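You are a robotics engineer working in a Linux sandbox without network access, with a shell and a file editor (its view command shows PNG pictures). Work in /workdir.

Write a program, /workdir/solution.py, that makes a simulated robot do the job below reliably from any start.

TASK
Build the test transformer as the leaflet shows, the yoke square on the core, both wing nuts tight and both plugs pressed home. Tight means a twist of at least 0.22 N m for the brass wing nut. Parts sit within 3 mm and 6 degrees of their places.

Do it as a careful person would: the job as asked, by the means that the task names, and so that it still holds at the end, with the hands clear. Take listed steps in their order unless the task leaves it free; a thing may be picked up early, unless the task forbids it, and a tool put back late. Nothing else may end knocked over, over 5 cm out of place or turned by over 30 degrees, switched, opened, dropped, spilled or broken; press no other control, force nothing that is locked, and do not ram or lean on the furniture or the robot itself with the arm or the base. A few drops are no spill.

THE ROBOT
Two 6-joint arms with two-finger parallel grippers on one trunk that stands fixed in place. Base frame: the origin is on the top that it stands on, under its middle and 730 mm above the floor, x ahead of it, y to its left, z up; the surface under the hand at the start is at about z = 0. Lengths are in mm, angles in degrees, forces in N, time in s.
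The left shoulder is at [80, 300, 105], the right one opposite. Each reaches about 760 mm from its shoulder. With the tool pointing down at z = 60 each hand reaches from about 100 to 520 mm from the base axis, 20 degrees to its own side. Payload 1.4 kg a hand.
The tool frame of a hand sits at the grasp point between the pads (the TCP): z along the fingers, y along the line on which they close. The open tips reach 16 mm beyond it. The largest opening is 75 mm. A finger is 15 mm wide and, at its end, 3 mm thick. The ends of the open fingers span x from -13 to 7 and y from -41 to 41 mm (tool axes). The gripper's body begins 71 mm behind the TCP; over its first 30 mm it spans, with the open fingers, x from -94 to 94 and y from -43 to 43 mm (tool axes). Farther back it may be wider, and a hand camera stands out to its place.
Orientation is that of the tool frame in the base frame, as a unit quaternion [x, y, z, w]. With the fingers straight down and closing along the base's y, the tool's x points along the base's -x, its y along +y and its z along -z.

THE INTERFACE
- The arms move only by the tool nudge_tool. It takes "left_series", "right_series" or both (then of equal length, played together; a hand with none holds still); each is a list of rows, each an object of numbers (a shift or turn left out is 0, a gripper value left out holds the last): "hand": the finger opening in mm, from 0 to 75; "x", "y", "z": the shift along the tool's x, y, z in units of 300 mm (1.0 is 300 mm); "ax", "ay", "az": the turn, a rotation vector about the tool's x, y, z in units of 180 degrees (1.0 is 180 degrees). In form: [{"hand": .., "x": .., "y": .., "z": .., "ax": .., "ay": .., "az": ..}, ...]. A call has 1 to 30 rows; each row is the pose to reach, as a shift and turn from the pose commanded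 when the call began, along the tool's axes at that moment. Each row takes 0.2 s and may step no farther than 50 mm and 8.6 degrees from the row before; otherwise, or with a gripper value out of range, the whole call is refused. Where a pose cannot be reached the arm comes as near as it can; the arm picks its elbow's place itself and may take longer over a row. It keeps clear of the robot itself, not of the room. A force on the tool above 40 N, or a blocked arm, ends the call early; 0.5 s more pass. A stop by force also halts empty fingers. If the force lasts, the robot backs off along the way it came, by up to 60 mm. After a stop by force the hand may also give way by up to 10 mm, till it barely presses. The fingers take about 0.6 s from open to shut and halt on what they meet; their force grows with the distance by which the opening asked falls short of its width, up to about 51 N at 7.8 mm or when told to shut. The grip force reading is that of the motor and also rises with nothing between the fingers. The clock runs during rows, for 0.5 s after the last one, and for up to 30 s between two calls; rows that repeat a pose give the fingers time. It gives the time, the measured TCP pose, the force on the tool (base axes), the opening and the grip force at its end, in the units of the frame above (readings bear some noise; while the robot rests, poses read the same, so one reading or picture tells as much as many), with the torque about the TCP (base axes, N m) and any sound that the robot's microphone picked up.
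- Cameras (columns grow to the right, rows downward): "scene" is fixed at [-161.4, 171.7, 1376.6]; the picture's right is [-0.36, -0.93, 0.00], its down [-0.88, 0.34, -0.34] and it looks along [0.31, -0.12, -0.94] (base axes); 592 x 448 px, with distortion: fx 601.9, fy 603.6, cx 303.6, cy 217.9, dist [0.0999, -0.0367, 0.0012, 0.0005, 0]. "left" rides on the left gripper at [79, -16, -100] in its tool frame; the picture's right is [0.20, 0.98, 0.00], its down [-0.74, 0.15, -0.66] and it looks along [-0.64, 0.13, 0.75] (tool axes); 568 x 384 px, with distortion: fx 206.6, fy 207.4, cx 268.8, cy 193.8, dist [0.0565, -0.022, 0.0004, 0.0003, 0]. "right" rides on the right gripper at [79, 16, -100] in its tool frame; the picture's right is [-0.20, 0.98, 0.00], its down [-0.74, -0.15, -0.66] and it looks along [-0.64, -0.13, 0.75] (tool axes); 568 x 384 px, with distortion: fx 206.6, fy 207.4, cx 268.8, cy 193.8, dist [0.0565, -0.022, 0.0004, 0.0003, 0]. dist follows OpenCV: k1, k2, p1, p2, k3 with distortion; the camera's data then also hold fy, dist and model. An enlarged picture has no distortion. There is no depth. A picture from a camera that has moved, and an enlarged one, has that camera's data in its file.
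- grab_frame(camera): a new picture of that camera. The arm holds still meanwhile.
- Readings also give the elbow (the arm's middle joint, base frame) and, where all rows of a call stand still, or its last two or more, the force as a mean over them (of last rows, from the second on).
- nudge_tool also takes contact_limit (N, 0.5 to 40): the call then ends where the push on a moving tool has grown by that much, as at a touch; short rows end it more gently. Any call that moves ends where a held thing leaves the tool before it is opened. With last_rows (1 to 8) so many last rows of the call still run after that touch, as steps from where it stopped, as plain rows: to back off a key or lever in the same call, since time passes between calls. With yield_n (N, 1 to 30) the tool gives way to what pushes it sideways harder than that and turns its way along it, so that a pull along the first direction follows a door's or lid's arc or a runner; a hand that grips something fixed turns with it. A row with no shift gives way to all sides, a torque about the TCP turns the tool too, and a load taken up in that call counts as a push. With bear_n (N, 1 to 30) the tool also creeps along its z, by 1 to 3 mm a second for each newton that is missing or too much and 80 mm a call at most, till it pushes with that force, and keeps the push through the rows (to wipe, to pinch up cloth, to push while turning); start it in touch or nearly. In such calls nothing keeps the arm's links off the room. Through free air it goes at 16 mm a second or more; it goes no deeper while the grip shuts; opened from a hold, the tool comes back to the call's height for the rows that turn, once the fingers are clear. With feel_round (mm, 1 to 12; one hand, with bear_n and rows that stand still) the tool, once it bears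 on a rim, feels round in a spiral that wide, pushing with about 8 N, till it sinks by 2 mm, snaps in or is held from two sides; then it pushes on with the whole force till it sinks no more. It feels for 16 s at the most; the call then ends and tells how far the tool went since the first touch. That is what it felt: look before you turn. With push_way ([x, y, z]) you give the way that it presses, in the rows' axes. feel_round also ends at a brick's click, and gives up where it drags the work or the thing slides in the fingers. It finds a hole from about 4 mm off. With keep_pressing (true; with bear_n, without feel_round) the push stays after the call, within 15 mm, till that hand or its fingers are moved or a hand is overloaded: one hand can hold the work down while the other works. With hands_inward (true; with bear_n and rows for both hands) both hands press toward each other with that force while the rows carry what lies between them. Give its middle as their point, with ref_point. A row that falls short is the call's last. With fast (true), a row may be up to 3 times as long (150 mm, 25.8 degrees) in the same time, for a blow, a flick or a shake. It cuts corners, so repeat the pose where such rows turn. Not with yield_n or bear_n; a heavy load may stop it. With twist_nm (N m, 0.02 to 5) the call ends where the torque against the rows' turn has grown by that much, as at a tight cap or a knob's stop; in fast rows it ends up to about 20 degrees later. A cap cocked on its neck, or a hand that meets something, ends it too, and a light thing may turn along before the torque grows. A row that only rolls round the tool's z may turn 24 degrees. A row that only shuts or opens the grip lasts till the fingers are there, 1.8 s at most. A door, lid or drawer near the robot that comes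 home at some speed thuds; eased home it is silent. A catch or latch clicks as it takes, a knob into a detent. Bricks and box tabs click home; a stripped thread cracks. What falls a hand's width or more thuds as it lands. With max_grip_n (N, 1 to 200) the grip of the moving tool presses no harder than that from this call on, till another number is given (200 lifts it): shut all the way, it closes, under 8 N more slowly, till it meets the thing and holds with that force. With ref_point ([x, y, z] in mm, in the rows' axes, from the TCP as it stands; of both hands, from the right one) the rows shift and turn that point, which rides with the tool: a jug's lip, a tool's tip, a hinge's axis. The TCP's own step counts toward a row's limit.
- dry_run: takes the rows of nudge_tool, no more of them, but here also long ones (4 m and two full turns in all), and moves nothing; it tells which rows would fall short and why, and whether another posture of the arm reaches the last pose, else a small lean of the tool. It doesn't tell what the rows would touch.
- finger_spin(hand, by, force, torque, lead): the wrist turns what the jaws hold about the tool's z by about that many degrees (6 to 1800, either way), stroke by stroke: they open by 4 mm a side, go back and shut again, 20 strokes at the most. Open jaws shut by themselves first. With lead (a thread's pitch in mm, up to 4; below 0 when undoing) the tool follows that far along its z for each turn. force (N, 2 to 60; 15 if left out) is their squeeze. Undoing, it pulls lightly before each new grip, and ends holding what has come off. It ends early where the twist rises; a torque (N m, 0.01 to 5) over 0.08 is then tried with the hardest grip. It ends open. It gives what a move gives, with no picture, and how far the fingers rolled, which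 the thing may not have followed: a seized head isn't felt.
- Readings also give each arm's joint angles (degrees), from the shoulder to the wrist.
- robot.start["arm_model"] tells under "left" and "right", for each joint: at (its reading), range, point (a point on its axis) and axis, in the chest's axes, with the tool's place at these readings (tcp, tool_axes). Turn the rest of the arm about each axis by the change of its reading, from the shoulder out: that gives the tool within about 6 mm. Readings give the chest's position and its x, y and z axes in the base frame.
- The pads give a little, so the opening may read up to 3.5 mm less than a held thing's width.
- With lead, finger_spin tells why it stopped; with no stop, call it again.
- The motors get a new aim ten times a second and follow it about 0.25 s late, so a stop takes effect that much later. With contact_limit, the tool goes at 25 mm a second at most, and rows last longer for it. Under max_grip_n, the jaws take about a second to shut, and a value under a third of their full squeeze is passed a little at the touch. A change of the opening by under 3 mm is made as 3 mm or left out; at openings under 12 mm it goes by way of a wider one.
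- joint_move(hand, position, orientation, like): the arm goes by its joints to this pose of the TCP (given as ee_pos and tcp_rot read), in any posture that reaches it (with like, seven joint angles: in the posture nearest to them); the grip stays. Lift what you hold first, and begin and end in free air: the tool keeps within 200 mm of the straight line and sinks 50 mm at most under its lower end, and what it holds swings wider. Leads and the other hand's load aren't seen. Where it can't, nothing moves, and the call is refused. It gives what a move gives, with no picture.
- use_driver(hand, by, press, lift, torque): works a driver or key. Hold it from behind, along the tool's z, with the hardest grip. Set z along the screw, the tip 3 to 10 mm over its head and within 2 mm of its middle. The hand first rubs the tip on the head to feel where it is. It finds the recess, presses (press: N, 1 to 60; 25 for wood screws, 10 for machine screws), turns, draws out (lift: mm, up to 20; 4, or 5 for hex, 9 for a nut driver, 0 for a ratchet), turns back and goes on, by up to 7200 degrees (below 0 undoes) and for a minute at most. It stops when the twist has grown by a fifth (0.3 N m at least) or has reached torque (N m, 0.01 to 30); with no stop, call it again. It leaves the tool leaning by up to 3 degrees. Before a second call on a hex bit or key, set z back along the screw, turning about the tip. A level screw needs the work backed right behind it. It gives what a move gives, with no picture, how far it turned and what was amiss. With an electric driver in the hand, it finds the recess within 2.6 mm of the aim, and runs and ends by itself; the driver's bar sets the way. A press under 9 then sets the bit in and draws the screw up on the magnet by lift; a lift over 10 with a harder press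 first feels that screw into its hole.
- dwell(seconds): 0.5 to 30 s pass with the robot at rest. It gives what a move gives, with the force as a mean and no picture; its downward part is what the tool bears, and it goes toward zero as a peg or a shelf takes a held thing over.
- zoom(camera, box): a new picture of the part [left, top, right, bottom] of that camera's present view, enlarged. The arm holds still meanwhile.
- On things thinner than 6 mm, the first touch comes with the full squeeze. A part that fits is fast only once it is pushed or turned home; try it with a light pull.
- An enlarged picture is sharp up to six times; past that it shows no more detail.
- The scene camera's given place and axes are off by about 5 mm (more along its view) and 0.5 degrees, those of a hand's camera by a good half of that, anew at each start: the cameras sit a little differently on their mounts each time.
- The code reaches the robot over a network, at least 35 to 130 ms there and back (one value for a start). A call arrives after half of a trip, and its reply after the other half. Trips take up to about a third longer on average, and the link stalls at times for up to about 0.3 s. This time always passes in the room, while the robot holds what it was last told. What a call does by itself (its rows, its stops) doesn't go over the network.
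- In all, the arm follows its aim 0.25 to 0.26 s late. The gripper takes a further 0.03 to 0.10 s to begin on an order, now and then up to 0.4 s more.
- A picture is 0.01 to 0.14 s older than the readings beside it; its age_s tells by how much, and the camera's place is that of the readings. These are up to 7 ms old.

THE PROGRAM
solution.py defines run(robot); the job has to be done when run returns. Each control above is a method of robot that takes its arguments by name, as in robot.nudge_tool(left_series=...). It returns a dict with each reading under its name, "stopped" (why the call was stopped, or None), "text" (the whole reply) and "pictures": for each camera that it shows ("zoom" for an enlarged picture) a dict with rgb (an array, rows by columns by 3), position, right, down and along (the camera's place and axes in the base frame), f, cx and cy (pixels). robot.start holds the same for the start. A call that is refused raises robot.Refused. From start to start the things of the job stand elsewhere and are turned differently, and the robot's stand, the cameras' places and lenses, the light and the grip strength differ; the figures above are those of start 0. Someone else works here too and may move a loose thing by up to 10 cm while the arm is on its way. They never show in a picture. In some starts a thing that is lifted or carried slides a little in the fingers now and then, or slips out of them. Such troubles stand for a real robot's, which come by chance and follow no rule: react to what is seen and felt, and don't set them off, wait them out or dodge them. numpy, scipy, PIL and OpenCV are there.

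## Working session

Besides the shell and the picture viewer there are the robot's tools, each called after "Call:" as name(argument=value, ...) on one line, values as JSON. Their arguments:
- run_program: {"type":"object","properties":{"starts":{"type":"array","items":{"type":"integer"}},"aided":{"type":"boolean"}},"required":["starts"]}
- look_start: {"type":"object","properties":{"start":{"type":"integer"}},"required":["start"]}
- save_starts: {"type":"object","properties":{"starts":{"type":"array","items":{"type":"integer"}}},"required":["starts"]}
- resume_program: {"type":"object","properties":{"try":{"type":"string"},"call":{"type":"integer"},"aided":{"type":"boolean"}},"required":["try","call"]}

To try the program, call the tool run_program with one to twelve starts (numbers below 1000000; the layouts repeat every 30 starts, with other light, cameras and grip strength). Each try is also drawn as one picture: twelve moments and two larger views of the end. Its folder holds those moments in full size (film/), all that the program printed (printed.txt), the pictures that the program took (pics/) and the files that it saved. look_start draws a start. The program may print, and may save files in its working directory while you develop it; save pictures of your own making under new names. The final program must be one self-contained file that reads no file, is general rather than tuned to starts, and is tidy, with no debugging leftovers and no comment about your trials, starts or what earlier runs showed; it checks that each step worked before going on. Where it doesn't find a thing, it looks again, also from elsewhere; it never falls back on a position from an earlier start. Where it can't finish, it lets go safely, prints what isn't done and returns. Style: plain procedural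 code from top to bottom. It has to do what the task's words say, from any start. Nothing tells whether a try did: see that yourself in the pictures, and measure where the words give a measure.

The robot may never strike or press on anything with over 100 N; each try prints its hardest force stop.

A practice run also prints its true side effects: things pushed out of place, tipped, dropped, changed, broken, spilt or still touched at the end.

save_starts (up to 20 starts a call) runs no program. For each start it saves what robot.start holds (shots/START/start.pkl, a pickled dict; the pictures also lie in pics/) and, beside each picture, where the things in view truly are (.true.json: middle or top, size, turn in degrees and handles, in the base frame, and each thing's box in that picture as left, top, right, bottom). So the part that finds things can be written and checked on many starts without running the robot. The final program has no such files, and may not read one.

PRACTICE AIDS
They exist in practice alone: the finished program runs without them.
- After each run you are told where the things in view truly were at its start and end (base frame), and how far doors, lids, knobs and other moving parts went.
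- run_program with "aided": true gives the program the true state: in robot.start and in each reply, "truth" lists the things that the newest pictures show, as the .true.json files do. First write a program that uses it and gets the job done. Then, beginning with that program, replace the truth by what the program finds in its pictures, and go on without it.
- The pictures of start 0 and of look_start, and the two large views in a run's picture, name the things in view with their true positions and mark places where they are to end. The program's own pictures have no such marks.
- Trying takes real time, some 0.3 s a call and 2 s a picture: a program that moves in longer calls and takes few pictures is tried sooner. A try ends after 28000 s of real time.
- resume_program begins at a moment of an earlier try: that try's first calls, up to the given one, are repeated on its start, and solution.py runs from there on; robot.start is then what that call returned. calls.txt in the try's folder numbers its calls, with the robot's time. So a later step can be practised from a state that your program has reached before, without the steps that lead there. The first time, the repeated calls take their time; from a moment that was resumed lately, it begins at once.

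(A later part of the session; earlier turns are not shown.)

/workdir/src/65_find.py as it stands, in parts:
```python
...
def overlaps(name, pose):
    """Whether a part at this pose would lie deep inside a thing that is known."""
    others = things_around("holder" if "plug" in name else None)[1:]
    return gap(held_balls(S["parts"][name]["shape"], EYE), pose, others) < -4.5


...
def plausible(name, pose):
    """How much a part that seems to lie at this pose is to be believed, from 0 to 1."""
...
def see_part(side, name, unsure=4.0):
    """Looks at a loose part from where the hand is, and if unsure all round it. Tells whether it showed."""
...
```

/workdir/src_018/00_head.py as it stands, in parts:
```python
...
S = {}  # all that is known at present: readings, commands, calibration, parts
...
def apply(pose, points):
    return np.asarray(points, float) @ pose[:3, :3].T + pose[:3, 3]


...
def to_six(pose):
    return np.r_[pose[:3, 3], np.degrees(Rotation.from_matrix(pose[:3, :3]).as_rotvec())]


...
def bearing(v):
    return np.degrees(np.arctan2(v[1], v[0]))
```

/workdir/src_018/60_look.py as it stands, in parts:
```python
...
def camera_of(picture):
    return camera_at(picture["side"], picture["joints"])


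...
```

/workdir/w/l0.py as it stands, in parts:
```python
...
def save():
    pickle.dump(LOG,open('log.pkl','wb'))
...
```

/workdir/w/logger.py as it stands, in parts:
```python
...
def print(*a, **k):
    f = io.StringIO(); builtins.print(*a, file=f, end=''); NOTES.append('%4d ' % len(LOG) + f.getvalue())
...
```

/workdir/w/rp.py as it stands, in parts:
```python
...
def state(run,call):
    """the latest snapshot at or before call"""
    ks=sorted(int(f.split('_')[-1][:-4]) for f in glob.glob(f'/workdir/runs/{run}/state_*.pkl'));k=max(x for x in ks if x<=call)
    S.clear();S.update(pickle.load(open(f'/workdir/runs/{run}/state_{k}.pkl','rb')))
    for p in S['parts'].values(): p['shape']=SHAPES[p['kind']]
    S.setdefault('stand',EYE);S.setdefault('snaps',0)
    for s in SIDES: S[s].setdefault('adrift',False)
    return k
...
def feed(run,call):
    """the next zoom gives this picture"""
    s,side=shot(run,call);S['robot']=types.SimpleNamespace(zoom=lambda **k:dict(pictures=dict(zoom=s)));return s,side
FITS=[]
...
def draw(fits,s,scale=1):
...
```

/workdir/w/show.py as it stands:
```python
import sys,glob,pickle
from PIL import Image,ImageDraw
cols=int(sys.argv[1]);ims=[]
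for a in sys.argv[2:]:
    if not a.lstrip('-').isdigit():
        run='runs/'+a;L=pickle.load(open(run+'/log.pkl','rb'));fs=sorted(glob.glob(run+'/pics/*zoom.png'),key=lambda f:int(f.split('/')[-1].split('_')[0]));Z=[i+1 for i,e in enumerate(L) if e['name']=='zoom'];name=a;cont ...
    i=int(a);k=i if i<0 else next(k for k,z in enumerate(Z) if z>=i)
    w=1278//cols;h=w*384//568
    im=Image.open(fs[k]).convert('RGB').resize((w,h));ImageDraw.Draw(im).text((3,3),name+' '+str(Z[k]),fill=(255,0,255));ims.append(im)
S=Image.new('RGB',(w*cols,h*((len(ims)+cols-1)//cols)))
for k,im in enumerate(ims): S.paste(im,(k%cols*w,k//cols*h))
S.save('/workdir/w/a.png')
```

Call:
run_program(starts=[96,84,86,90,93,94,97,101,102,103,115,118], aided=true)

```text
start 96: the program ran to its end; ended at 859 s after 465 calls; force stops 0; side effects: none; picture: runs/020_start96/film.png
truly, at the start (base frame, mm): fibre spacer middle [270.0, 125.0, 14.0], turned -90.0 degrees; red coil middle [384.0, 150.0, 35.0], turned 174.0 degrees; fibre spacer middle [270.0, -225.0, 14.0], turned -90.0 degrees; blue coil middle [367.0, -266.0, 35.0], turned -6.0 degrees; insulating plate middle [280.0, 285.0, 25.0], turned -90.0 degrees; iron yoke middle [380.0, 285.0, 23.0], turned -86.0 degrees; clamp bar middle [455.0, 220.0, 26.0], turned -90.0 degrees; brass wing nut middle [401.0, -190.0, 18.0], turned -165.0 degrees; brass wing nut middle [331.0, -348.0, 18.0], turned 103.0 degrees; bridging plug middle [413.0, -400.0, 17.0], turned -117.0 degrees; lamp plug middle [472.0, -369.0, 17.0], turned 14.0 degrees; black measuring lead middle [461.0, 422.0, 2.0]; red measuring lead middle [461.0, 475.0, 2.0]; black test plug middle [592.0, 408.0, 7.0], turned -90.0 degrees;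 yellow measuring lead middle [462.0, -522.0, 2.0]; transformer stand middle [345.0, -50.0, 89.0], turned -90.0 degrees
truly, at the end (base frame, mm): fibre spacer middle [345.0, -8.0, 58.0], turned 180.0 degrees; red coil middle [337.0, -8.0, 87.0], turned -91.0 degrees; fibre spacer middle [345.0, -92.0, 58.0], turned 0.0 degrees; blue coil middle [337.0, -92.0, 87.0], turned -90.0 degrees; insulating plate middle [345.0, -50.0, 115.0], turned -90.0 degrees; iron yoke middle [345.0, -50.0, 133.0], turned -90.0 degrees; clamp bar middle [345.0, -50.0, 150.0], turned -90.0 degrees; brass wing nut middle [345.0, 40.0, 164.0], turned 125.0 degrees; brass wing nut middle [345.0, -140.0, 164.0], turned -79.0 degrees; bridging plug middle [309.0, -7.0, 118.0], turned -91.0 degrees; lamp plug middle [309.0, -92.0, 122.0], turned 90.0 degrees; black measuring lead middle [461.0, 422.0, 2.0]; red measuring lead middle [461.0, 475.0, 2.0]; yellow measuring lead middle [462.0, -522.0, 2.0]; blue measuring lead middle [461.0, -575.0, 2.0]; yellow test plug middle [592.0, -508.0, 7.0], turned -90.0 degrees
 270  504.1 WENT WRONG pick right nut
 465 The transformer is built.
 465 SNAP end t 858.9

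start 84: the program ran to its end; ended at 858 s after 439 calls; force stops 0; side effects: none; picture: runs/020_start84/film.png
truly, at the start (base frame, mm): fibre spacer middle [270.0, 275.0, 14.0], turned -90.0 degrees; red coil middle [357.0, 264.0, 35.0], turned 152.0 degrees; fibre spacer middle [279.0, -168.0, 14.0], turned 91.0 degrees; blue coil middle [401.0, -111.0, 35.0], turned 135.0 degrees; insulating plate middle [280.0, 435.0, 25.0], turned -90.0 degrees; iron yoke middle [376.0, 369.0, 23.0], turned 160.0 degrees; clamp bar middle [455.0, 370.0, 26.0], turned -90.0 degrees; brass wing nut middle [407.0, -216.0, 18.0], turned -74.0 degrees; brass wing nut middle [261.0, -22.0, 18.0], turned 79.0 degrees; bridging plug middle [370.0, -190.0, 32.0], turned -90.0 degrees; lamp plug middle [485.0, -70.0, 17.0], turned 95.0 degrees; yellow measuring lead middle [462.0, -372.0, 2.0]; blue measuring lead middle [461.0, -425.0, 2.0]; transformer stand middle [345.0, 100.0, 89.0], turned -90.0 degrees; transformer kit board middle [365.0, 100.0, 13.0], turned -90.0 degrees; yellow test plug middle [592.0, -358.0, 7.0], turned -90.0 degrees
truly, at the end (base frame, mm): fibre spacer middle [344.0, 142.0, 58.0], turned -180.0 degrees; red coil middle [336.0, 142.0, 87.0], turned -90.0 degrees; fibre spacer middle [345.0, 58.0, 58.0], turned -180.0 degrees; blue coil middle [337.0, 58.0, 87.0], turned -90.0 degrees; insulating plate middle [345.0, 100.0, 115.0], turned 90.0 degrees; iron yoke middle [346.0, 100.0, 133.0], turned 91.0 degrees; clamp bar middle [344.0, 100.0, 150.0], turned 90.0 degrees; brass wing nut middle [345.0, 10.0, 164.0], turned 100.0 degrees; brass wing nut middle [345.0, 190.0, 164.0], turned 69.0 degrees; bridging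 plug middle [370.0, -190.0, 32.0], turned -90.0 degrees; lamp plug middle [310.0, 58.0, 123.0], turned 90.0 degrees; blue measuring lead middle [461.0, -425.0, 2.0]; yellow measuring lead middle [462.0, -372.0, 2.0]; black measuring lead middle [461.0, 572.0, 2.0]; red measuring lead middle [461.0, 625.0, 2.0]; blue test plug middle [592.0, -439.0, 7.0], turned -90.0 degrees
 382  756.5 WENT WRONG pick bridging plug
 384 GAVE UP bridging plug
 439 The transformer is built.
 439 SNAP end t 858.2

start 86: the program ran to its end; ended at 851 s after 466 calls; force stops 0; side effects: none; picture: runs/020_start86/film.png
truly, at the start (base frame, mm): fibre spacer middle [213.0, 175.0, 14.0], turned 71.0 degrees; red coil middle [308.0, 142.0, 35.0], turned -65.0 degrees; fibre spacer middle [220.0, -225.0, 14.0], turned -90.0 degrees; blue coil middle [298.0, -222.0, 35.0], turned 17.0 degrees; insulating plate middle [230.0, 285.0, 25.0], turned -90.0 degrees; iron yoke middle [306.0, 277.0, 23.0], turned -94.0 degrees; clamp bar middle [405.0, 220.0, 26.0], turned -90.0 degrees; brass wing nut middle [369.0, -372.0, 18.0], turned -119.0 degrees; brass wing nut middle [378.0, -241.0, 18.0], turned -92.0 degrees; bridging plug middle [208.0, -323.0, 17.0], turned -65.0 degrees; lamp plug middle [388.0, -420.0, 17.0], turned -114.0 degrees; black measuring lead middle [411.0, 422.0, 2.0]; red measuring lead middle [411.0, 475.0, 2.0]; transformer leaflet middle [595.0, 178.0, 133.0], turned -90.0 degrees; washing basket middle [593.0, -190.0, 60.0], turned -90.0 degrees; blue antistatic t-shirt middle [585.0, -167.0, 49.0], its own corners (two of the hem, then the upper outer ends) [[493.0, -176.0, 10.0], [595.0, -148.0, 7.0], [504.0, -296.0, 17.0],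 [517.0, -108.0, 6.0]], the middle of its top edge [693.0, -199.0, 10.0], 12% lying open
truly, at the end (base frame, mm): fibre spacer middle [295.0, -8.0, 58.0], turned 0.0 degrees; red coil middle [287.0, -8.0, 87.0], turned -90.0 degrees; fibre spacer middle [295.0, -92.0, 58.0], turned 0.0 degrees; blue coil middle [287.0, -92.0, 87.0], turned -91.0 degrees; insulating plate middle [295.0, -50.0, 115.0], turned -90.0 degrees; iron yoke middle [295.0, -50.0, 133.0], turned 90.0 degrees; clamp bar middle [295.0, -49.0, 150.0], turned -90.0 degrees; brass wing nut middle [295.0, -140.0, 164.0], turned 99.0 degrees; bridging plug middle [259.0, -8.0, 117.0], turned 90.0 degrees; lamp plug middle [259.0, -92.0, 122.0], turned 89.0 degrees; black measuring lead middle [411.0, 422.0, 2.0]; red measuring lead middle [411.0, 475.0, 2.0]; yellow measuring lead middle [412.0, -522.0, 2.0]; blue measuring lead middle [411.0, -575.0, 2.0]; black test plug middle [542.0, 436.0, 7.0], turned -90.0 degrees; red test plug middle [542.0, 461.0, 7.0], turned -90.0 degrees
 282  513.7 WENT WRONG pick right nut
 378  709.0 WENT WRONG pick bridging plug
 466 The transformer is built.
 466 SNAP end t 850.8

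start 90: the program ran to its end; ended at 1007 s after 526 calls; force stops 0; side effects: none; picture: runs/020_start90/film.png
truly, at the start (base frame, mm): fibre spacer middle [270.0, 175.0, 14.0], turned -90.0 degrees; red coil middle [358.0, 192.0, 35.0], turned -65.0 degrees; fibre spacer middle [319.0, -221.0, 14.0], turned 92.0 degrees; blue coil middle [422.0, -224.0, 35.0], turned 139.0 degrees; insulating plate middle [280.0, 335.0, 25.0], turned -90.0 degrees; iron yoke middle [380.0, 335.0, 23.0], turned -86.0 degrees; clamp bar middle [455.0, 270.0, 26.0], turned -90.0 degrees; brass wing nut middle [327.0, -280.0, 18.0], turned 179.0 degrees; brass wing nut middle [270.0, -340.0, 20.0], turned -60.0 degrees; bridging plug middle [415.0, -301.0, 17.0], turned -35.0 degrees; lamp plug middle [492.0, -114.0, 17.0], turned 30.0 degrees; black measuring lead middle [461.0, 472.0, 2.0]; yellow measuring lead middle [462.0, -472.0, 2.0]; transformer leaflet middle [645.0, 228.0, 133.0], turned -90.0 degrees; red measuring lead middle [461.0, 525.0, 2.0]; blue measuring lead middle [461.0, -525.0, 2.0]
truly, at the end (base frame, mm): fibre spacer middle [345.0, 42.0, 58.0], turned -179.0 degrees; red coil middle [337.0, 42.0, 87.0], turned -89.0 degrees; fibre spacer middle [345.0, -42.0, 58.0], turned 180.0 degrees; blue coil middle [337.0, -42.0, 87.0], turned -90.0 degrees; insulating plate middle [345.0, 0.0, 115.0], turned 90.0 degrees; iron yoke middle [344.0, -1.0, 133.0], turned 90.0 degrees; clamp bar middle [344.0, 0.0, 150.0], turned -90.0 degrees; brass wing nut middle [345.0, 90.0, 164.0], turned 127.0 degrees; brass wing nut middle [345.0, -90.0, 164.0], turned -81.0 degrees; bridging plug middle [309.0, 42.0, 117.0], turned 91.0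 degrees; lamp plug middle [309.0, -42.0, 122.0], turned 90.0 degrees; black measuring lead middle [461.0, 472.0, 2.0]; yellow measuring lead middle [462.0, -472.0, 2.0]; blue measuring lead middle [461.0, -525.0, 2.0]; red measuring lead middle [461.0, 525.0, 2.0]; yellow test plug middle [592.0, -458.0, 7.0], turned -90.0 degrees
 246  494.4 WENT WRONG pick left nut
 526 The transformer is built.
 526 SNAP end t 1006.7

start 93: the program ran to its end; ended at 836 s after 463 calls; force stops 0; side effects: none; picture: runs/020_start93/film.png
truly, at the start (base frame, mm): fibre spacer middle [210.0, 119.0, 14.0], turned 158.0 degrees; red coil middle [327.0, 168.0, 35.0], turned -136.0 degrees; fibre spacer middle [220.0, -225.0, 14.0], turned -90.0 degrees; blue coil middle [360.0, -239.0, 35.0], turned -4.0 degrees; insulating plate middle [230.0, 285.0, 25.0], turned -90.0 degrees; iron yoke middle [330.0, 285.0, 23.0], turned -86.0 degrees; clamp bar middle [405.0, 220.0, 26.0], turned -90.0 degrees; brass wing nut middle [255.0, -338.0, 18.0], turned 85.0 degrees; brass wing nut middle [220.0, -390.0, 20.0], turned -60.0 degrees; bridging plug middle [220.0, -292.0, 17.0], turned 121.0 degrees; lamp plug middle [329.0, -496.0, 15.0], turned -104.0 degrees; black measuring lead middle [411.0, 422.0, 2.0]; red measuring lead middle [411.0, 475.0, 2.0]; transformer leaflet middle [595.0, 178.0, 133.0], turned -90.0 degrees; washing basket middle [593.0, -190.0, 60.0], turned -90.0 degrees; blue antistatic t-shirt middle [585.0, -167.0, 49.0], its own corners (two of the hem, then the upper outer ends) [[493.0, -176.0, 10.0], [595.0, -148.0, 7.0], [504.0, -296.0, 17.0], [517.0, -108.0, 6.0]], the middle of its top edge [693.0, -199.0, 10.0], 12%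 lying open
truly, at the end (base frame, mm): fibre spacer middle [295.0, -8.0, 58.0], turned 90.0 degrees; red coil middle [287.0, -8.0, 87.0], turned -90.0 degrees; fibre spacer middle [295.0, -92.0, 58.0], turned -90.0 degrees; blue coil middle [287.0, -92.0, 87.0], turned -90.0 degrees; insulating plate middle [295.0, -50.0, 115.0], turned -90.0 degrees; iron yoke middle [295.0, -49.0, 133.0], turned 90.0 degrees; clamp bar middle [295.0, -51.0, 150.0], turned -90.0 degrees; brass wing nut middle [295.0, 40.0, 164.0], turned 98.0 degrees; brass wing nut middle [295.0, -140.0, 164.0], turned -81.0 degrees; bridging plug middle [259.0, -8.0, 118.0], turned 90.0 degrees; lamp plug middle [260.0, -92.0, 122.0], turned 90.0 degrees; black measuring lead middle [411.0, 422.0, 2.0]; red measuring lead middle [411.0, 475.0, 2.0]; yellow measuring lead middle [412.0, -521.0, 2.0]; blue measuring lead middle [411.0, -575.0, 2.0]; yellow test plug middle [542.0, -508.0, 7.0], turned -90.0 degrees
 411  762.6 WENT WRONG pick lamp plug
 463 The transformer is built.
 463 SNAP end t 836.1

start 94: the program ran to its end; ended at 952 s after 490 calls; force stops 0; side effects: none; picture: runs/020_start94/film.png
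truly, at the start (base frame, mm): fibre spacer middle [266.0, 191.0, 14.0], turned 8.0 degrees; red coil middle [378.0, 217.0, 35.0], turned -141.0 degrees; fibre spacer middle [291.0, -291.0, 14.0], turned -7.0 degrees; blue coil middle [287.0, -179.0, 35.0], turned 114.0 degrees; insulating plate middle [280.0, 335.0, 25.0], turned -90.0 degrees; iron yoke middle [380.0, 335.0, 23.0], turned -86.0 degrees; clamp bar middle [455.0, 270.0, 26.0], turned -90.0 degrees; brass wing nut middle [428.0, -201.0, 18.0], turned 83.0 degrees; brass wing nut middle [429.0, -302.0, 18.0], turned -90.0 degrees; bridging plug middle [369.0, -231.0, 17.0], turned 93.0 degrees; lamp plug middle [448.0, -95.0, 17.0], turned 62.0 degrees; black measuring lead middle [461.0, 472.0, 2.0]; yellow measuring lead middle [462.0, -472.0, 2.0]; transformer leaflet middle [645.0, 228.0, 133.0], turned -90.0 degrees; red measuring lead middle [461.0, 525.0, 2.0]; blue measuring lead middle [461.0, -525.0, 2.0]
truly, at the end (base frame, mm): fibre spacer middle [345.0, 42.0, 58.0], turned -90.0 degrees; red coil middle [337.0, 42.0, 87.0], turned -90.0 degrees; fibre spacer middle [345.0, -42.0, 58.0], turned 0.0 degrees; blue coil middle [337.0, -42.0, 87.0], turned -90.0 degrees; insulating plate middle [345.0, 0.0, 115.0], turned -90.0 degrees; iron yoke middle [344.0, 0.0, 133.0], turned 90.0 degrees; clamp bar middle [345.0, 0.0, 150.0], turned -90.0 degrees; brass wing nut middle [345.0, 90.0, 164.0], turned 125.0 degrees; brass wing nut middle [345.0, -90.0, 164.0], turned 100.0 degrees; bridging plug middle [309.0, 42.0, 118.0], turned 90.0 degrees; lamp plug middle [309.0, -42.0, 122.0], turned 90.0 degrees; black measuring lead middle [461.0, 472.0, 2.0]; yellow measuring lead middle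 [462.0, -472.0, 2.0]; red measuring lead middle [461.0, 525.0, 2.0]; blue measuring lead middle [461.0, -525.0, 2.0]; black test plug middle [592.0, 458.0, 7.0], turned -90.0 degrees
 214  411.2 WENT WRONG pick left nut
 426  841.3 PUSH lamp plug [-22.78 -85.     0.  ]
 490 The transformer is built.
 490 SNAP end t 951.7

start 97: the program ran to its end; ended at 936 s after 494 calls; force stops 0; side effects: none; picture: runs/020_start97/film.png
truly, at the start (base frame, mm): fibre spacer middle [220.0, 275.0, 14.0], turned -90.0 degrees; red coil middle [328.0, 317.0, 35.0], turned 1.0 degrees; fibre spacer middle [220.0, -75.0, 14.0], turned -90.0 degrees; blue coil middle [360.0, -79.0, 35.0], turned 93.0 degrees; insulating plate middle [230.0, 435.0, 25.0], turned -90.0 degrees; iron yoke middle [330.0, 435.0, 23.0], turned -86.0 degrees; clamp bar middle [405.0, 370.0, 26.0], turned -90.0 degrees; brass wing nut middle [229.0, -152.0, 18.0], turned -142.0 degrees; bridging plug middle [340.0, -187.0, 31.0], turned -77.0 degrees; lamp plug middle [365.0, -298.0, 17.0], turned -90.0 degrees; yellow measuring lead middle [412.0, -372.0, 2.0]; blue measuring lead middle [411.0, -425.0, 2.0]; transformer leaflet middle [595.0, 328.0, 133.0], turned -90.0 degrees; yellow test plug middle [542.0, -358.0, 7.0], turned -90.0 degrees; yellow test plug middle [542.0, -386.0, 7.0], turned -90.0 degrees; blue test plug middle [542.0, -411.0, 7.0], turned -90.0 degrees
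truly, at the end (base frame, mm): fibre spacer middle [295.0, 142.0, 58.0], turned 90.0 degrees; red coil middle [288.0, 142.0, 87.0], turned -90.0 degrees; fibre spacer middle [295.0, 57.0, 58.0], turned -90.0 degrees; blue coil middle [287.0, 58.0, 87.0], turned -90.0 degrees; insulating plate middle [295.0, 100.0, 115.0], turned 90.0 degrees; iron yoke middle [295.0, 100.0, 133.0], turned 90.0 degrees; clamp bar middle [295.0, 100.0, 150.0], turned 90.0 degrees; brass wing nut middle [295.0, 190.0, 164.0], turned -145.0 degrees; brass wing nut middle [295.0, 10.0, 164.0], turned 128.0 degrees; bridging plug middle [260.0, 142.0, 118.0], turned -90.0 degrees; lamp plug middle [260.0, 57.0, 122.0], turned 90.0 degrees; blue measuring lead middle [411.0, -425.0, 2.0]; yellow measuring lead middle [412.0, -372.0, 2.0]; black measuring lead middle [411.0, 572.0, 2.0]; red measuring lead middle [411.0, 625.0, 2.0]; blue test plug middle [542.0, -439.0, 7.0], turned -90.0 degrees
 305  596.2 WENT WRONG pick right nut
 382  764.8 WENT WRONG pick bridging plug
 458  879.6 WENT WRONG pick lamp plug
 494 The transformer is built.
 494 SNAP end t 935.6

start 101: the program ran to its end; ended at 1048 s after 546 calls; force stops 0; side effects: none; picture: runs/020_start101/film.png
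truly, at the start (base frame, mm): fibre spacer middle [220.0, 75.0, 14.0], turned -90.0 degrees; red coil middle [321.0, 86.0, 35.0], turned -144.0 degrees; fibre spacer middle [220.0, -275.0, 14.0], turned -90.0 degrees; blue coil middle [371.0, -281.0, 35.0], turned 40.0 degrees; insulating plate middle [230.0, 235.0, 25.0], turned -90.0 degrees; iron yoke middle [330.0, 235.0, 23.0], turned -86.0 degrees; clamp bar middle [405.0, 170.0, 26.0], turned -90.0 degrees; brass wing nut middle [283.0, -227.0, 18.0], turned 178.0 degrees; brass wing nut middle [267.0, -441.0, 18.0], turned -25.0 degrees; lamp plug middle [318.0, -512.0, 17.0], turned -86.0 degrees; black measuring lead middle [411.0, 372.0, 2.0]; red measuring lead middle [411.0, 425.0, 2.0]; black test plug middle [542.0, 358.0, 7.0], turned -90.0 degrees; black test plug middle [542.0, 386.0, 7.0], turned -90.0 degrees; blue antistatic t-shirt middle [585.0, -217.0, 49.0], its own corners (two of the hem, then the upper outer ends) [[493.0, -226.0, 10.0], [595.0, -198.0, 7.0], [504.0, -346.0, 17.0], [517.0, -158.0, 6.0]], the middle of its top edge [693.0, -249.0, 10.0], 12% lying open; washing basket middle [593.0, -240.0, 60.0], turned -90.0 degrees
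truly, at the end (base frame, mm): fibre spacer middle [295.0, -58.0, 58.0], turned -180.0 degrees; red coil middle [287.0, -58.0, 87.0], turned -90.0 degrees; fibre spacer middle [295.0, -142.0, 58.0], turned 90.0 degrees; blue coil middle [287.0, -142.0, 87.0], turned -90.0 degrees; insulating plate middle [295.0, -100.0, 115.0], turned -90.0 degrees; iron yoke middle [294.0, -101.0, 133.0], turned -90.0 degrees; clamp bar middle [295.0, -100.0, 150.0], turned -90.0 degrees; brass wing nut middle [295.0, -190.0, 164.0], turned 99.0 degrees; brass wing nut middle [295.0, -10.0, 164.0], turned 123.0 degrees; bridging plug middle [259.0, -58.0, 118.0], turned 90.0 degrees; lamp plug middle [259.0, -142.0, 121.0], turned 90.0 degrees; red measuring lead middle [411.0, 425.0, 2.0]; black measuring lead middle [411.0, 372.0, 2.0]; yellow measuring lead middle [412.0, -572.0, 2.0]; blue measuring lead middle [411.0, -625.0, 2.0]; red test plug middle [542.0, 439.0, 7.0], turned -90.0 degrees
 242  448.5 WENT WRONG pick left nut
 327  637.6 PUSH right nut [-76.21 -44.     0.  ]
 338  667.6 PUSH right nut [-33.94 -33.94   0.  ]
 500  976.9 PUSH lamp plug [-88.   0.   0.]
 546 The transformer is built.
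 546 SNAP end t 1047.8

start 102: the program ran to its end; ended at 925 s after 515 calls; force stops 0; side effects: none; picture: runs/020_start102/film.png
truly, at the start (base frame, mm): fibre spacer middle [258.0, 99.0, 14.0], turned -169.0 degrees; red coil middle [380.0, 124.0, 35.0], turned -65.0 degrees; fibre spacer middle [277.0, -313.0, 14.0], turned -113.0 degrees; blue coil middle [391.0, -323.0, 35.0], turned -92.0 degrees; insulating plate middle [280.0, 235.0, 25.0], turned -90.0 degrees; iron yoke middle [380.0, 235.0, 23.0], turned -86.0 degrees; clamp bar middle [455.0, 170.0, 26.0], turned -90.0 degrees; brass wing nut middle [429.0, -437.0, 18.0], turned -47.0 degrees; brass wing nut middle [270.0, -440.0, 20.0], turned -60.0 degrees; bridging plug middle [323.0, -380.0, 17.0], turned -66.0 degrees; lamp plug middle [423.0, -556.0, 12.0], turned -41.0 degrees; black measuring lead middle [461.0, 372.0, 2.0]; red measuring lead middle [461.0, 425.0, 2.0]; transformer stand middle [345.0, -100.0, 89.0], turned -90.0 degrees; black test plug middle [592.0, 358.0, 7.0], turned -90.0 degrees; transformer kit board middle [365.0, -100.0, 13.0], turned -90.0 degrees
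truly, at the end (base frame, mm): fibre spacer middle [347.0, -58.0, 58.0], turned 90.0 degrees; red coil middle [339.0, -58.0, 87.0], turned -90.0 degrees; fibre spacer middle [346.0, -142.0, 58.0], turned 0.0 degrees; blue coil middle [339.0, -142.0, 87.0], turned -90.0 degrees; insulating plate middle [346.0, -100.0, 115.0], turned -90.0 degrees; iron yoke middle [347.0, -100.0, 133.0], turned -89.0 degrees; clamp bar middle [346.0, -101.0, 150.0], turned -90.0 degrees; brass wing nut middle [346.0, -10.0, 164.0], turned 101.0 degrees; brass wing nut middle [347.0, -190.0, 164.0], turned -80.0 degrees; bridging plug middle [311.0, -58.0, 117.0], turned 90.0 degrees; lamp plug middle [311.0, -142.0, 121.0], turned 90.0 degrees; red measuring lead middle [461.0, 425.0, 2.0]; black measuring lead middle [461.0, 372.0, 2.0]; yellow measuring lead middle [462.0, -572.0, 2.0]; blue measuring lead middle [461.0, -625.0, 2.0]; red test plug middle [592.0, 439.0, 7.0], turned -90.0 degrees
 515 The transformer is built.
 515 SNAP end t 925.3

start 103: the program ran to its end; ended at 932 s after 512 calls; force stops 0; side effects: none; picture: runs/020_start103/film.png
truly, at the start (base frame, mm): fibre spacer middle [291.0, 240.0, 14.0], turned -180.0 degrees; red coil middle [328.0, 149.0, 35.0], turned -91.0 degrees; fibre spacer middle [249.0, -190.0, 14.0], turned -54.0 degrees; blue coil middle [346.0, -211.0, 35.0], turned -31.0 degrees; insulating plate middle [230.0, 335.0, 25.0], turned -90.0 degrees; iron yoke middle [308.0, 337.0, 23.0], turned 121.0 degrees; clamp bar middle [405.0, 270.0, 26.0], turned -90.0 degrees; brass wing nut middle [209.0, -67.0, 18.0], turned -85.0 degrees; brass wing nut middle [362.0, -336.0, 18.0], turned -161.0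 degrees; bridging plug middle [233.0, -327.0, 17.0], turned 3.0 degrees; lamp plug middle [416.0, -351.0, 17.0], turned 123.0 degrees; transformer leaflet middle [595.0, 228.0, 133.0], turned -90.0 degrees; black measuring lead middle [411.0, 472.0, 2.0]; yellow measuring lead middle [412.0, -472.0, 2.0]; black test plug middle [542.0, 458.0, 7.0], turned -90.0 degrees; yellow test plug middle [542.0, -458.0, 7.0], turned -90.0 degrees
truly, at the end (base frame, mm): fibre spacer middle [295.0, 42.0, 58.0], turned 90.0 degrees; red coil middle [288.0, 42.0, 87.0], turned -90.0 degrees; fibre spacer middle [295.0, -42.0, 58.0], turned 0.0 degrees; blue coil middle [287.0, -42.0, 87.0], turned -90.0 degrees; insulating plate middle [295.0, 0.0, 115.0], turned 90.0 degrees; iron yoke middle [295.0, -1.0, 133.0], turned 90.0 degrees; clamp bar middle [294.0, -1.0, 150.0], turned -90.0 degrees; brass wing nut middle [295.0, 90.0, 164.0], turned 158.0 degrees; brass wing nut middle [295.0, -90.0, 164.0], turned 97.0 degrees; bridging plug middle [260.0, 42.0, 118.0], turned 90.0 degrees; lamp plug middle [259.0, -42.0, 122.0], turned 90.0 degrees; black measuring lead middle [411.0, 472.0, 2.0]; yellow measuring lead middle [412.0, -472.0, 2.0]; red measuring lead middle [411.0, 525.0, 2.0]; blue measuring lead middle [411.0, -525.0, 2.0]; black test plug middle [542.0, 458.0, 7.0], turned -90.0 degrees
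 277  517.8 WENT WRONG pick right nut
 296  550.6 WENT WRONG pick right nut
 512 The transformer is built.
 512 SNAP end t 931.9

start 115: the program ran to its end; ended at 810 s after 456 calls; force stops 0; side effects: none; picture: runs/020_start115/film.png
truly, at the start (base frame, mm): fibre spacer middle [261.0, 146.0, 14.0], turned 127.0 degrees; red coil middle [358.0, 142.0, 35.0], turned -65.0 degrees; fibre spacer middle [270.0, -225.0, 14.0], turned -90.0 degrees; blue coil middle [357.0, -242.0, 35.0], turned -110.0 degrees; insulating plate middle [280.0, 285.0, 25.0], turned -90.0 degrees; iron yoke middle [380.0, 285.0, 23.0], turned -86.0 degrees; clamp bar middle [455.0, 220.0, 26.0], turned -90.0 degrees; brass wing nut middle [294.0, -326.0, 18.0], turned -98.0 degrees; brass wing nut middle [428.0, -369.0, 18.0], turned 175.0 degrees; bridging plug middle [422.0, -287.0, 17.0], turned -91.0 degrees; lamp plug middle [500.0, -181.0, 17.0], turned -137.0 degrees; black measuring lead middle [461.0, 422.0, 2.0]; red measuring lead middle [461.0, 475.0, 2.0]; black test plug middle [592.0, 408.0, 7.0], turned -90.0 degrees; black test plug middle [592.0, 436.0, 7.0], turned -90.0 degrees; yellow measuring lead middle [462.0, -522.0, 2.0]
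truly, at the end (base frame, mm): fibre spacer middle [345.0, -8.0, 58.0], turned 90.0 degrees; red coil middle [337.0, -8.0, 87.0], turned -90.0 degrees; fibre spacer middle [345.0, -92.0, 58.0], turned 1.0 degrees; blue coil middle [337.0, -92.0, 87.0], turned -90.0 degrees; insulating plate middle [345.0, -50.0, 115.0], turned -90.0 degrees; iron yoke middle [344.0, -50.0, 133.0], turned 89.0 degrees; clamp bar middle [345.0, -49.0, 150.0], turned -90.0 degrees; brass wing nut middle [345.0, -140.0, 164.0], turned 99.0 degrees; bridging plug middle [309.0, -8.0, 118.0], turned 90.0 degrees; lamp plug middle [309.0, -93.0, 121.0], turned 90.0 degrees; black measuring lead middle [461.0, 422.0, 2.0]; red measuring lead middle [461.0, 475.0, 2.0]; yellow measuring lead middle [462.0, -522.0, 2.0]; blue measuring lead middle [461.0, -575.0, 2.0]; black test plug middle [592.0, 436.0, 7.0], turned -90.0 degrees; red test plug middle [592.0, 461.0, 7.0], turned -90.0 degrees
 202  327.1 WENT WRONG pick left nut
 456 The transformer is built.
 456 SNAP end t 809.8

start 118: the program ran to its end; ended at 926 s after 504 calls; force stops 0; side effects: none; picture: runs/020_start118/film.png
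truly, at the start (base frame, mm): fibre spacer middle [207.0, 132.0, 14.0], turned 153.0 degrees; red coil middle [317.0, 61.0, 35.0], turned 176.0 degrees; fibre spacer middle [220.0, -275.0, 14.0], turned -90.0 degrees; blue coil middle [307.0, -292.0, 35.0], turned -110.0 degrees; insulating plate middle [230.0, 235.0, 25.0], turned -90.0 degrees; iron yoke middle [330.0, 235.0, 23.0], turned -86.0 degrees; clamp bar middle [405.0, 170.0, 26.0], turned -90.0 degrees; brass wing nut middle [277.0, -392.0, 18.0], turned -38.0 degrees; brass wing nut middle [210.0, -396.0, 18.0], turned -147.0 degrees; bridging plug middle [381.0, -297.0, 17.0], turned -104.0 degrees; lamp plug middle [427.0, -449.0, 17.0], turned 74.0 degrees; black measuring lead middle [411.0, 372.0, 2.0]; red measuring lead middle [411.0, 425.0, 2.0]; black test plug middle [542.0, 358.0, 7.0], turned -90.0 degrees; black test plug middle [542.0, 386.0, 7.0], turned -90.0 degrees; red test plug middle [542.0, 411.0, 7.0], turned -90.0 degrees
truly, at the end (base frame, mm): fibre spacer middle [296.0, -58.0, 58.0], turned 90.0 degrees; red coil middle [288.0, -58.0, 87.0], turned -91.0 degrees; fibre spacer middle [295.0, -142.0, 58.0], turned 89.0 degrees; blue coil middle [288.0, -142.0, 87.0], turned -90.0 degrees; insulating plate middle [295.0, -100.0, 115.0], turned -90.0 degrees; iron yoke middle [296.0, -100.0, 133.0], turned -90.0 degrees; clamp bar middle [295.0, -100.0, 150.0], turned -90.0 degrees; brass wing nut middle [295.0, -190.0, 164.0], turned 100.0 degrees; bridging plug middle [260.0, -58.0, 118.0], turned 89.0 degrees; lamp plug middle [260.0, -142.0, 122.0], turned 90.0 degrees; red measuring lead middle [411.0, 425.0, 2.0]; yellow measuring lead middle [412.0, -572.0,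 2.0]; black measuring lead middle [411.0, 372.0, 2.0]; blue measuring lead middle [411.0, -625.0, 2.0]; yellow test plug middle [542.0, -558.0, 7.0], turned -90.0 degrees; red test plug middle [542.0, 439.0, 7.0], turned -90.0 degrees
 309  582.6 WENT WRONG pick right nut
 504 The transformer is built.
 504 SNAP end t 926.0
```

```bash
cd /workdir; awk '$1>=372 && $1<=386' runs/020_start84/notes.txt | cut -c1-150; for d in runs/020_*; do echo $d $(grep -c "HEARD heard: snap" $d/notes.txt) $(grep "proud" $d/notes.txt | awk '{printf "%.1f ",$3}') "|" $(grep "HEARD" $d/notes.txt | grep -v snap | cut -c1-40) "| nuts" $(grep -B1 "DONE .* nut" $d/notes.txt | grep "nut at" | sed 's/.*\[\(.*\)\] axis.*/\1/' | awk '{printf "%s ",$3}'); done; python3 w/show.py 3 020_start84 378 380 382 384 437 439
```

```text
 373  744.5 twist 8.0 turned -6.01 0.25 33.3 [1.4 0.2 0.7] leeway 8.0
 374  745.7 twist 11.5 turned -9.53 0.36 33.3 [-1.3 -2.   0.2] leeway 7.8
 375  746.9 twist 15.0 turned -12.81 0.4 33.3 [1.2 0.4 0.4] leeway 7.5
 376  748.0 twist 18.5 turned -15.82 0.44 33.3 [2.5 1.8 2.9] leeway 8.0
 377  749.2 twist 22.0 turned -18.74 0.44 33.0 [ 0.4 -1.2  0.6] leeway 7.8
 380  751.7 nut on stud met 0.86 like 0.85 seen 0.91 n 156
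 380    nut at [  1.49 -90.82 153.36] axis [-0.  0.  1.] yaw 10
 380  751.7 DONE right nut
 380 SNAP plan bridging plug t 751.7
 380  751.7 PLAN bridging plug right True tilt 29 > 30 width 13 to [308.76 139.61 119.  ]
 382  756.5 search bridging plug met 0.65 like 0.72 seen 1.00 n 66
 382    elsewhere (np.float64(31.990646030739665), np.float64(90.12572282382091))
 382  756.5 WENT WRONG pick bridging plug
 382 SNAP plan bridging plug t 756.5
 384  762.7 search bridging plug met 0.92 like 0.72 seen 1.00 n 62
 384 GAVE UP bridging plug
 384  762.7 DONE bridging plug
 384 SNAP plan lamp plug t 762.7
 384  762.7 PLAN lamp plug right False tilt 34 > 35 width 32 to [ 282.88 -120.48   16.5 ]
 386  775.3 search lamp plug met 0.97 like 0.89 seen 1.00 n 122
runs/020_start101 2 4.0 -0.5 0.5 | | nuts 152.85 153.06
runs/020_start102 2 4.7 0.2 -0.1 | | nuts 152.7 153.11
runs/020_start103 2 2.2 -0.6 0.4 | | nuts 153.3 153.65
runs/020_start115 2 0.1 0.1 | | nuts 152.82 152.9
runs/020_start118 2 0.3 4.0 0.0 | | nuts 152.95 152.47
runs/020_start84 1 1.2 | | nuts 153.06 153.36
runs/020_start86 2 -0.1 0.1 | | nuts 152.98 153.52
runs/020_start90 2 -0.2 0.9 | | nuts 152.94 152.88
runs/020_start93 2 5.3 0.3 4.7 0.9 | | nuts 153.43 153.48
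runs/020_start94 2 -0.1 1.1 | | nuts 152.95 152.97
runs/020_start96 2 0.6 3.1 0.1 | | nuts 152.78 153.81
runs/020_start97 2 4.0 0.7 0.5 | | nuts 153.77 153.35Traceback (most recent call last):
  File "/workdir/w/show.py", line 7, in <module>
    i=int(a);k=i if i<0 else next(k for k,z in enumerate(Z) if z>=i)
                             ~~~~^^^^^^^^^^^^^^^^^^^^^^^^^^^^^^^^^^^
StopIteration
```

View /workdir/w/a.png

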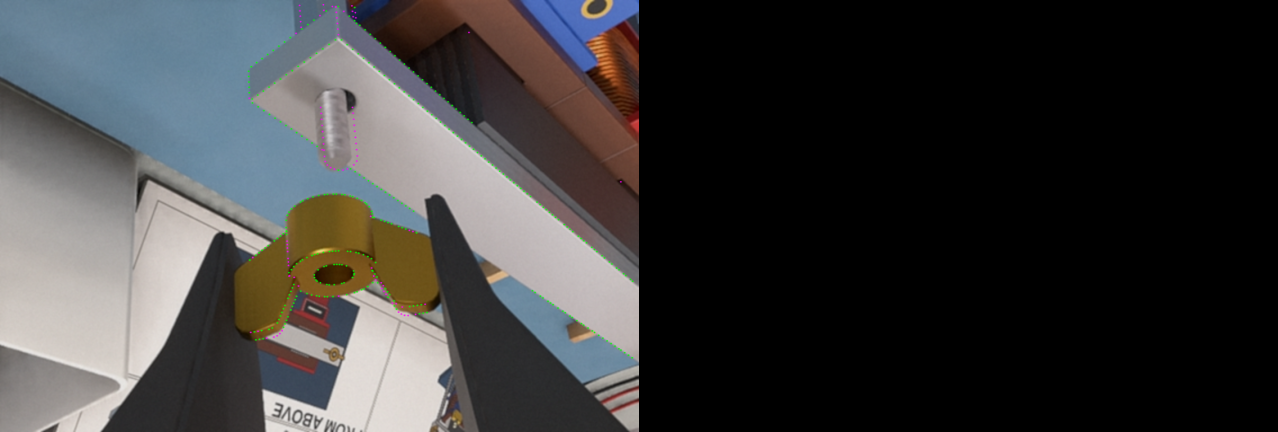

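```bash
cd /workdir/w; cat > z4.py <<'E'
from rp import *
import dev
dev.note=lambda *a,**k:None
run,name=sys.argv[1:3];ims=[]
for call in map(int,sys.argv[3:]):
    state(run,call-1);s,side=feed(run,call);FITS.clear();print('before',to_six(S['parts'][name]['pose']).round(1),'holder',to_six(S['parts']['holder']['pose']).round(1) if S['parts']['holder']['pose'] is not None else None)
    ok=see_part(side,name,5.0);p=S['parts'][name]['pose'];print(call,ok,None if p is None else to_six(p).round(1))
    S['parts'][name]['pose']=None
    for f in FITS:
        P=camera_of(f[2])@f[1]['pose'];print('   w %.2f met %.2f like %.2f seen %.2f n %d'%tuple(f[1][k] for k in('worth','met','like','seen','count')),apply(P,f[0]['corners'].mean(0)).round(0),'up',P[2,:3],'yaw %.0f'%bearing(P[:2,0]),'ov' if overlaps(name,P) else '','pl %.2f'%plausible(name,P))
    ims.append(cv2.resize(draw([max(FITS,key=lambda f:f[1]['worth'])],s,1),(639,432)))
while len(ims)%2: ims.append(ims[0]*0)
Image.fromarray(np.vstack([np.hstack(ims[i:i+2]) for i in range(0,len(ims),2)])).save('a.png')
E
python3 z4.py 020_start84 'bridging plug' 382 384 | cut -c1-150
```

```text
before [ 368.6 -196.7   26.3   -0.6   -0.6   -0.2] holder [ 368.4 -236.3   10.3   -0.1    0.1   -0.3]
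382 True [ 370.6 -197.2   27.2    5.4 -125.4 -124.1]
   w 0.94 met 0.90 like 0.75 seen 1.00 n 72 [ 368. -194.   32.] up [0. 0. 1.] yaw -1  pl 1.00
   w 0.46 met 0.45 like 0.68 seen 1.00 n 94 [ 370. -185.   26.] up [0.03 1.   0.03] yaw -179  pl 1.00
   w 0.29 met 0.29 like 0.66 seen 1.00 n 90 [ 366. -183.   24.] up [-0.13  0.99  0.08] yaw 155  pl 1.00
   w 0.36 met 0.37 like 0.63 seen 1.00 n 87 [ 374. -182.   24.] up [-0.    1.    0.01] yaw -163  pl 1.00
   w 0.26 met 0.30 like 0.53 seen 1.00 n 91 [ 365. -180.   24.] up [0.06 1.   0.05] yaw 134  pl 1.00
   w 0.41 met 0.42 like 0.62 seen 1.00 n 69 [ 370. -183.   28.] up [-0.08 -0.    1.  ] yaw 179  pl 1.00
   w 0.19 met 0.25 like 0.43 seen 1.00 n 85 [ 368. -168.   17.] up [-1.   -0.01 -0.02] yaw -94  pl 1.00
   w 0.57 met 0.65 like 0.53 seen 1.00 n 66 [ 369. -177.   27.] up [-0.    1.    0.01] yaw 5  pl 1.00
   w 0.56 met 0.90 like 0.58 seen 0.64 n 20 [ 526. -147.   31.] up [-0.05  1.    0.02] yaw -180  pl 1.00
   w 0.84 met 0.81 like 0.73 seen 1.00 n 70 [ 368. -192.   30.] up [-0.01  0.04  1.  ] yaw -0  pl 1.00
before [ 370.6 -197.2   27.2  -90.5   -3.9    3.9] holder [ 368.4 -236.3   10.3   -0.1    0.1   -0.3]
384 True [ 365.4 -189.6   24.9    5.1   -7.8  179. ]
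   w 0.68 met 0.66 like 0.70 seen 1.00 n 91 [ 365. -199.   26.] up [-0.04 -1.    0.05] yaw -0  pl 1.00
   w 0.61 met 0.59 like 0.70 seen 1.00 n 93 [ 365. -199.   26.] up [0.04 1.   0.07] yaw 179  pl 1.00
   w 0.89 met 0.84 like 0.77 seen 1.00 n 64 [ 367. -192.   30.] up [-0.    0.06  1.  ] yaw -1  pl 1.00
   w 0.64 met 0.70 like 0.56 seen 1.00 n 84 [ 365. -188.   30.] up [-0.01 -0.01 -1.  ] yaw -0  pl 1.00
   w 0.38 met 0.35 like 0.72 seen 1.00 n 91 [ 364. -200.   26.] up [0.05 0.99 0.11] yaw 171  pl 1.00
   w 0.95 met 0.92 like 0.72 seen 1.00 n 62 [ 366. -190.   30.] up [ 0.06 -0.09  0.99] yaw 179  pl 1.00
   w 0.38 met 0.40 like 0.61 seen 1.00 n 98 [ 367. -201.   26.] up [ 0.08  1.   -0.03] yaw -168  pl 1.00
   w 0.65 met 0.71 like 0.57 seen 1.00 n 78 [ 365. -182.   28.] up [-0.04  0.99  0.16] yaw 0  pl 1.00
   w 0.29 met 0.33 like 0.53 seen 1.00 n 118 [ 361. -199.   15.] up [-1.   -0.    0.06] yaw 87  pl 1.00
   w 0.29 met 0.32 like 0.55 seen 1.00 n 82 [ 371. -189.   26.] up [ 0.01  1.   -0.01] yaw -31  pl 1.00
```

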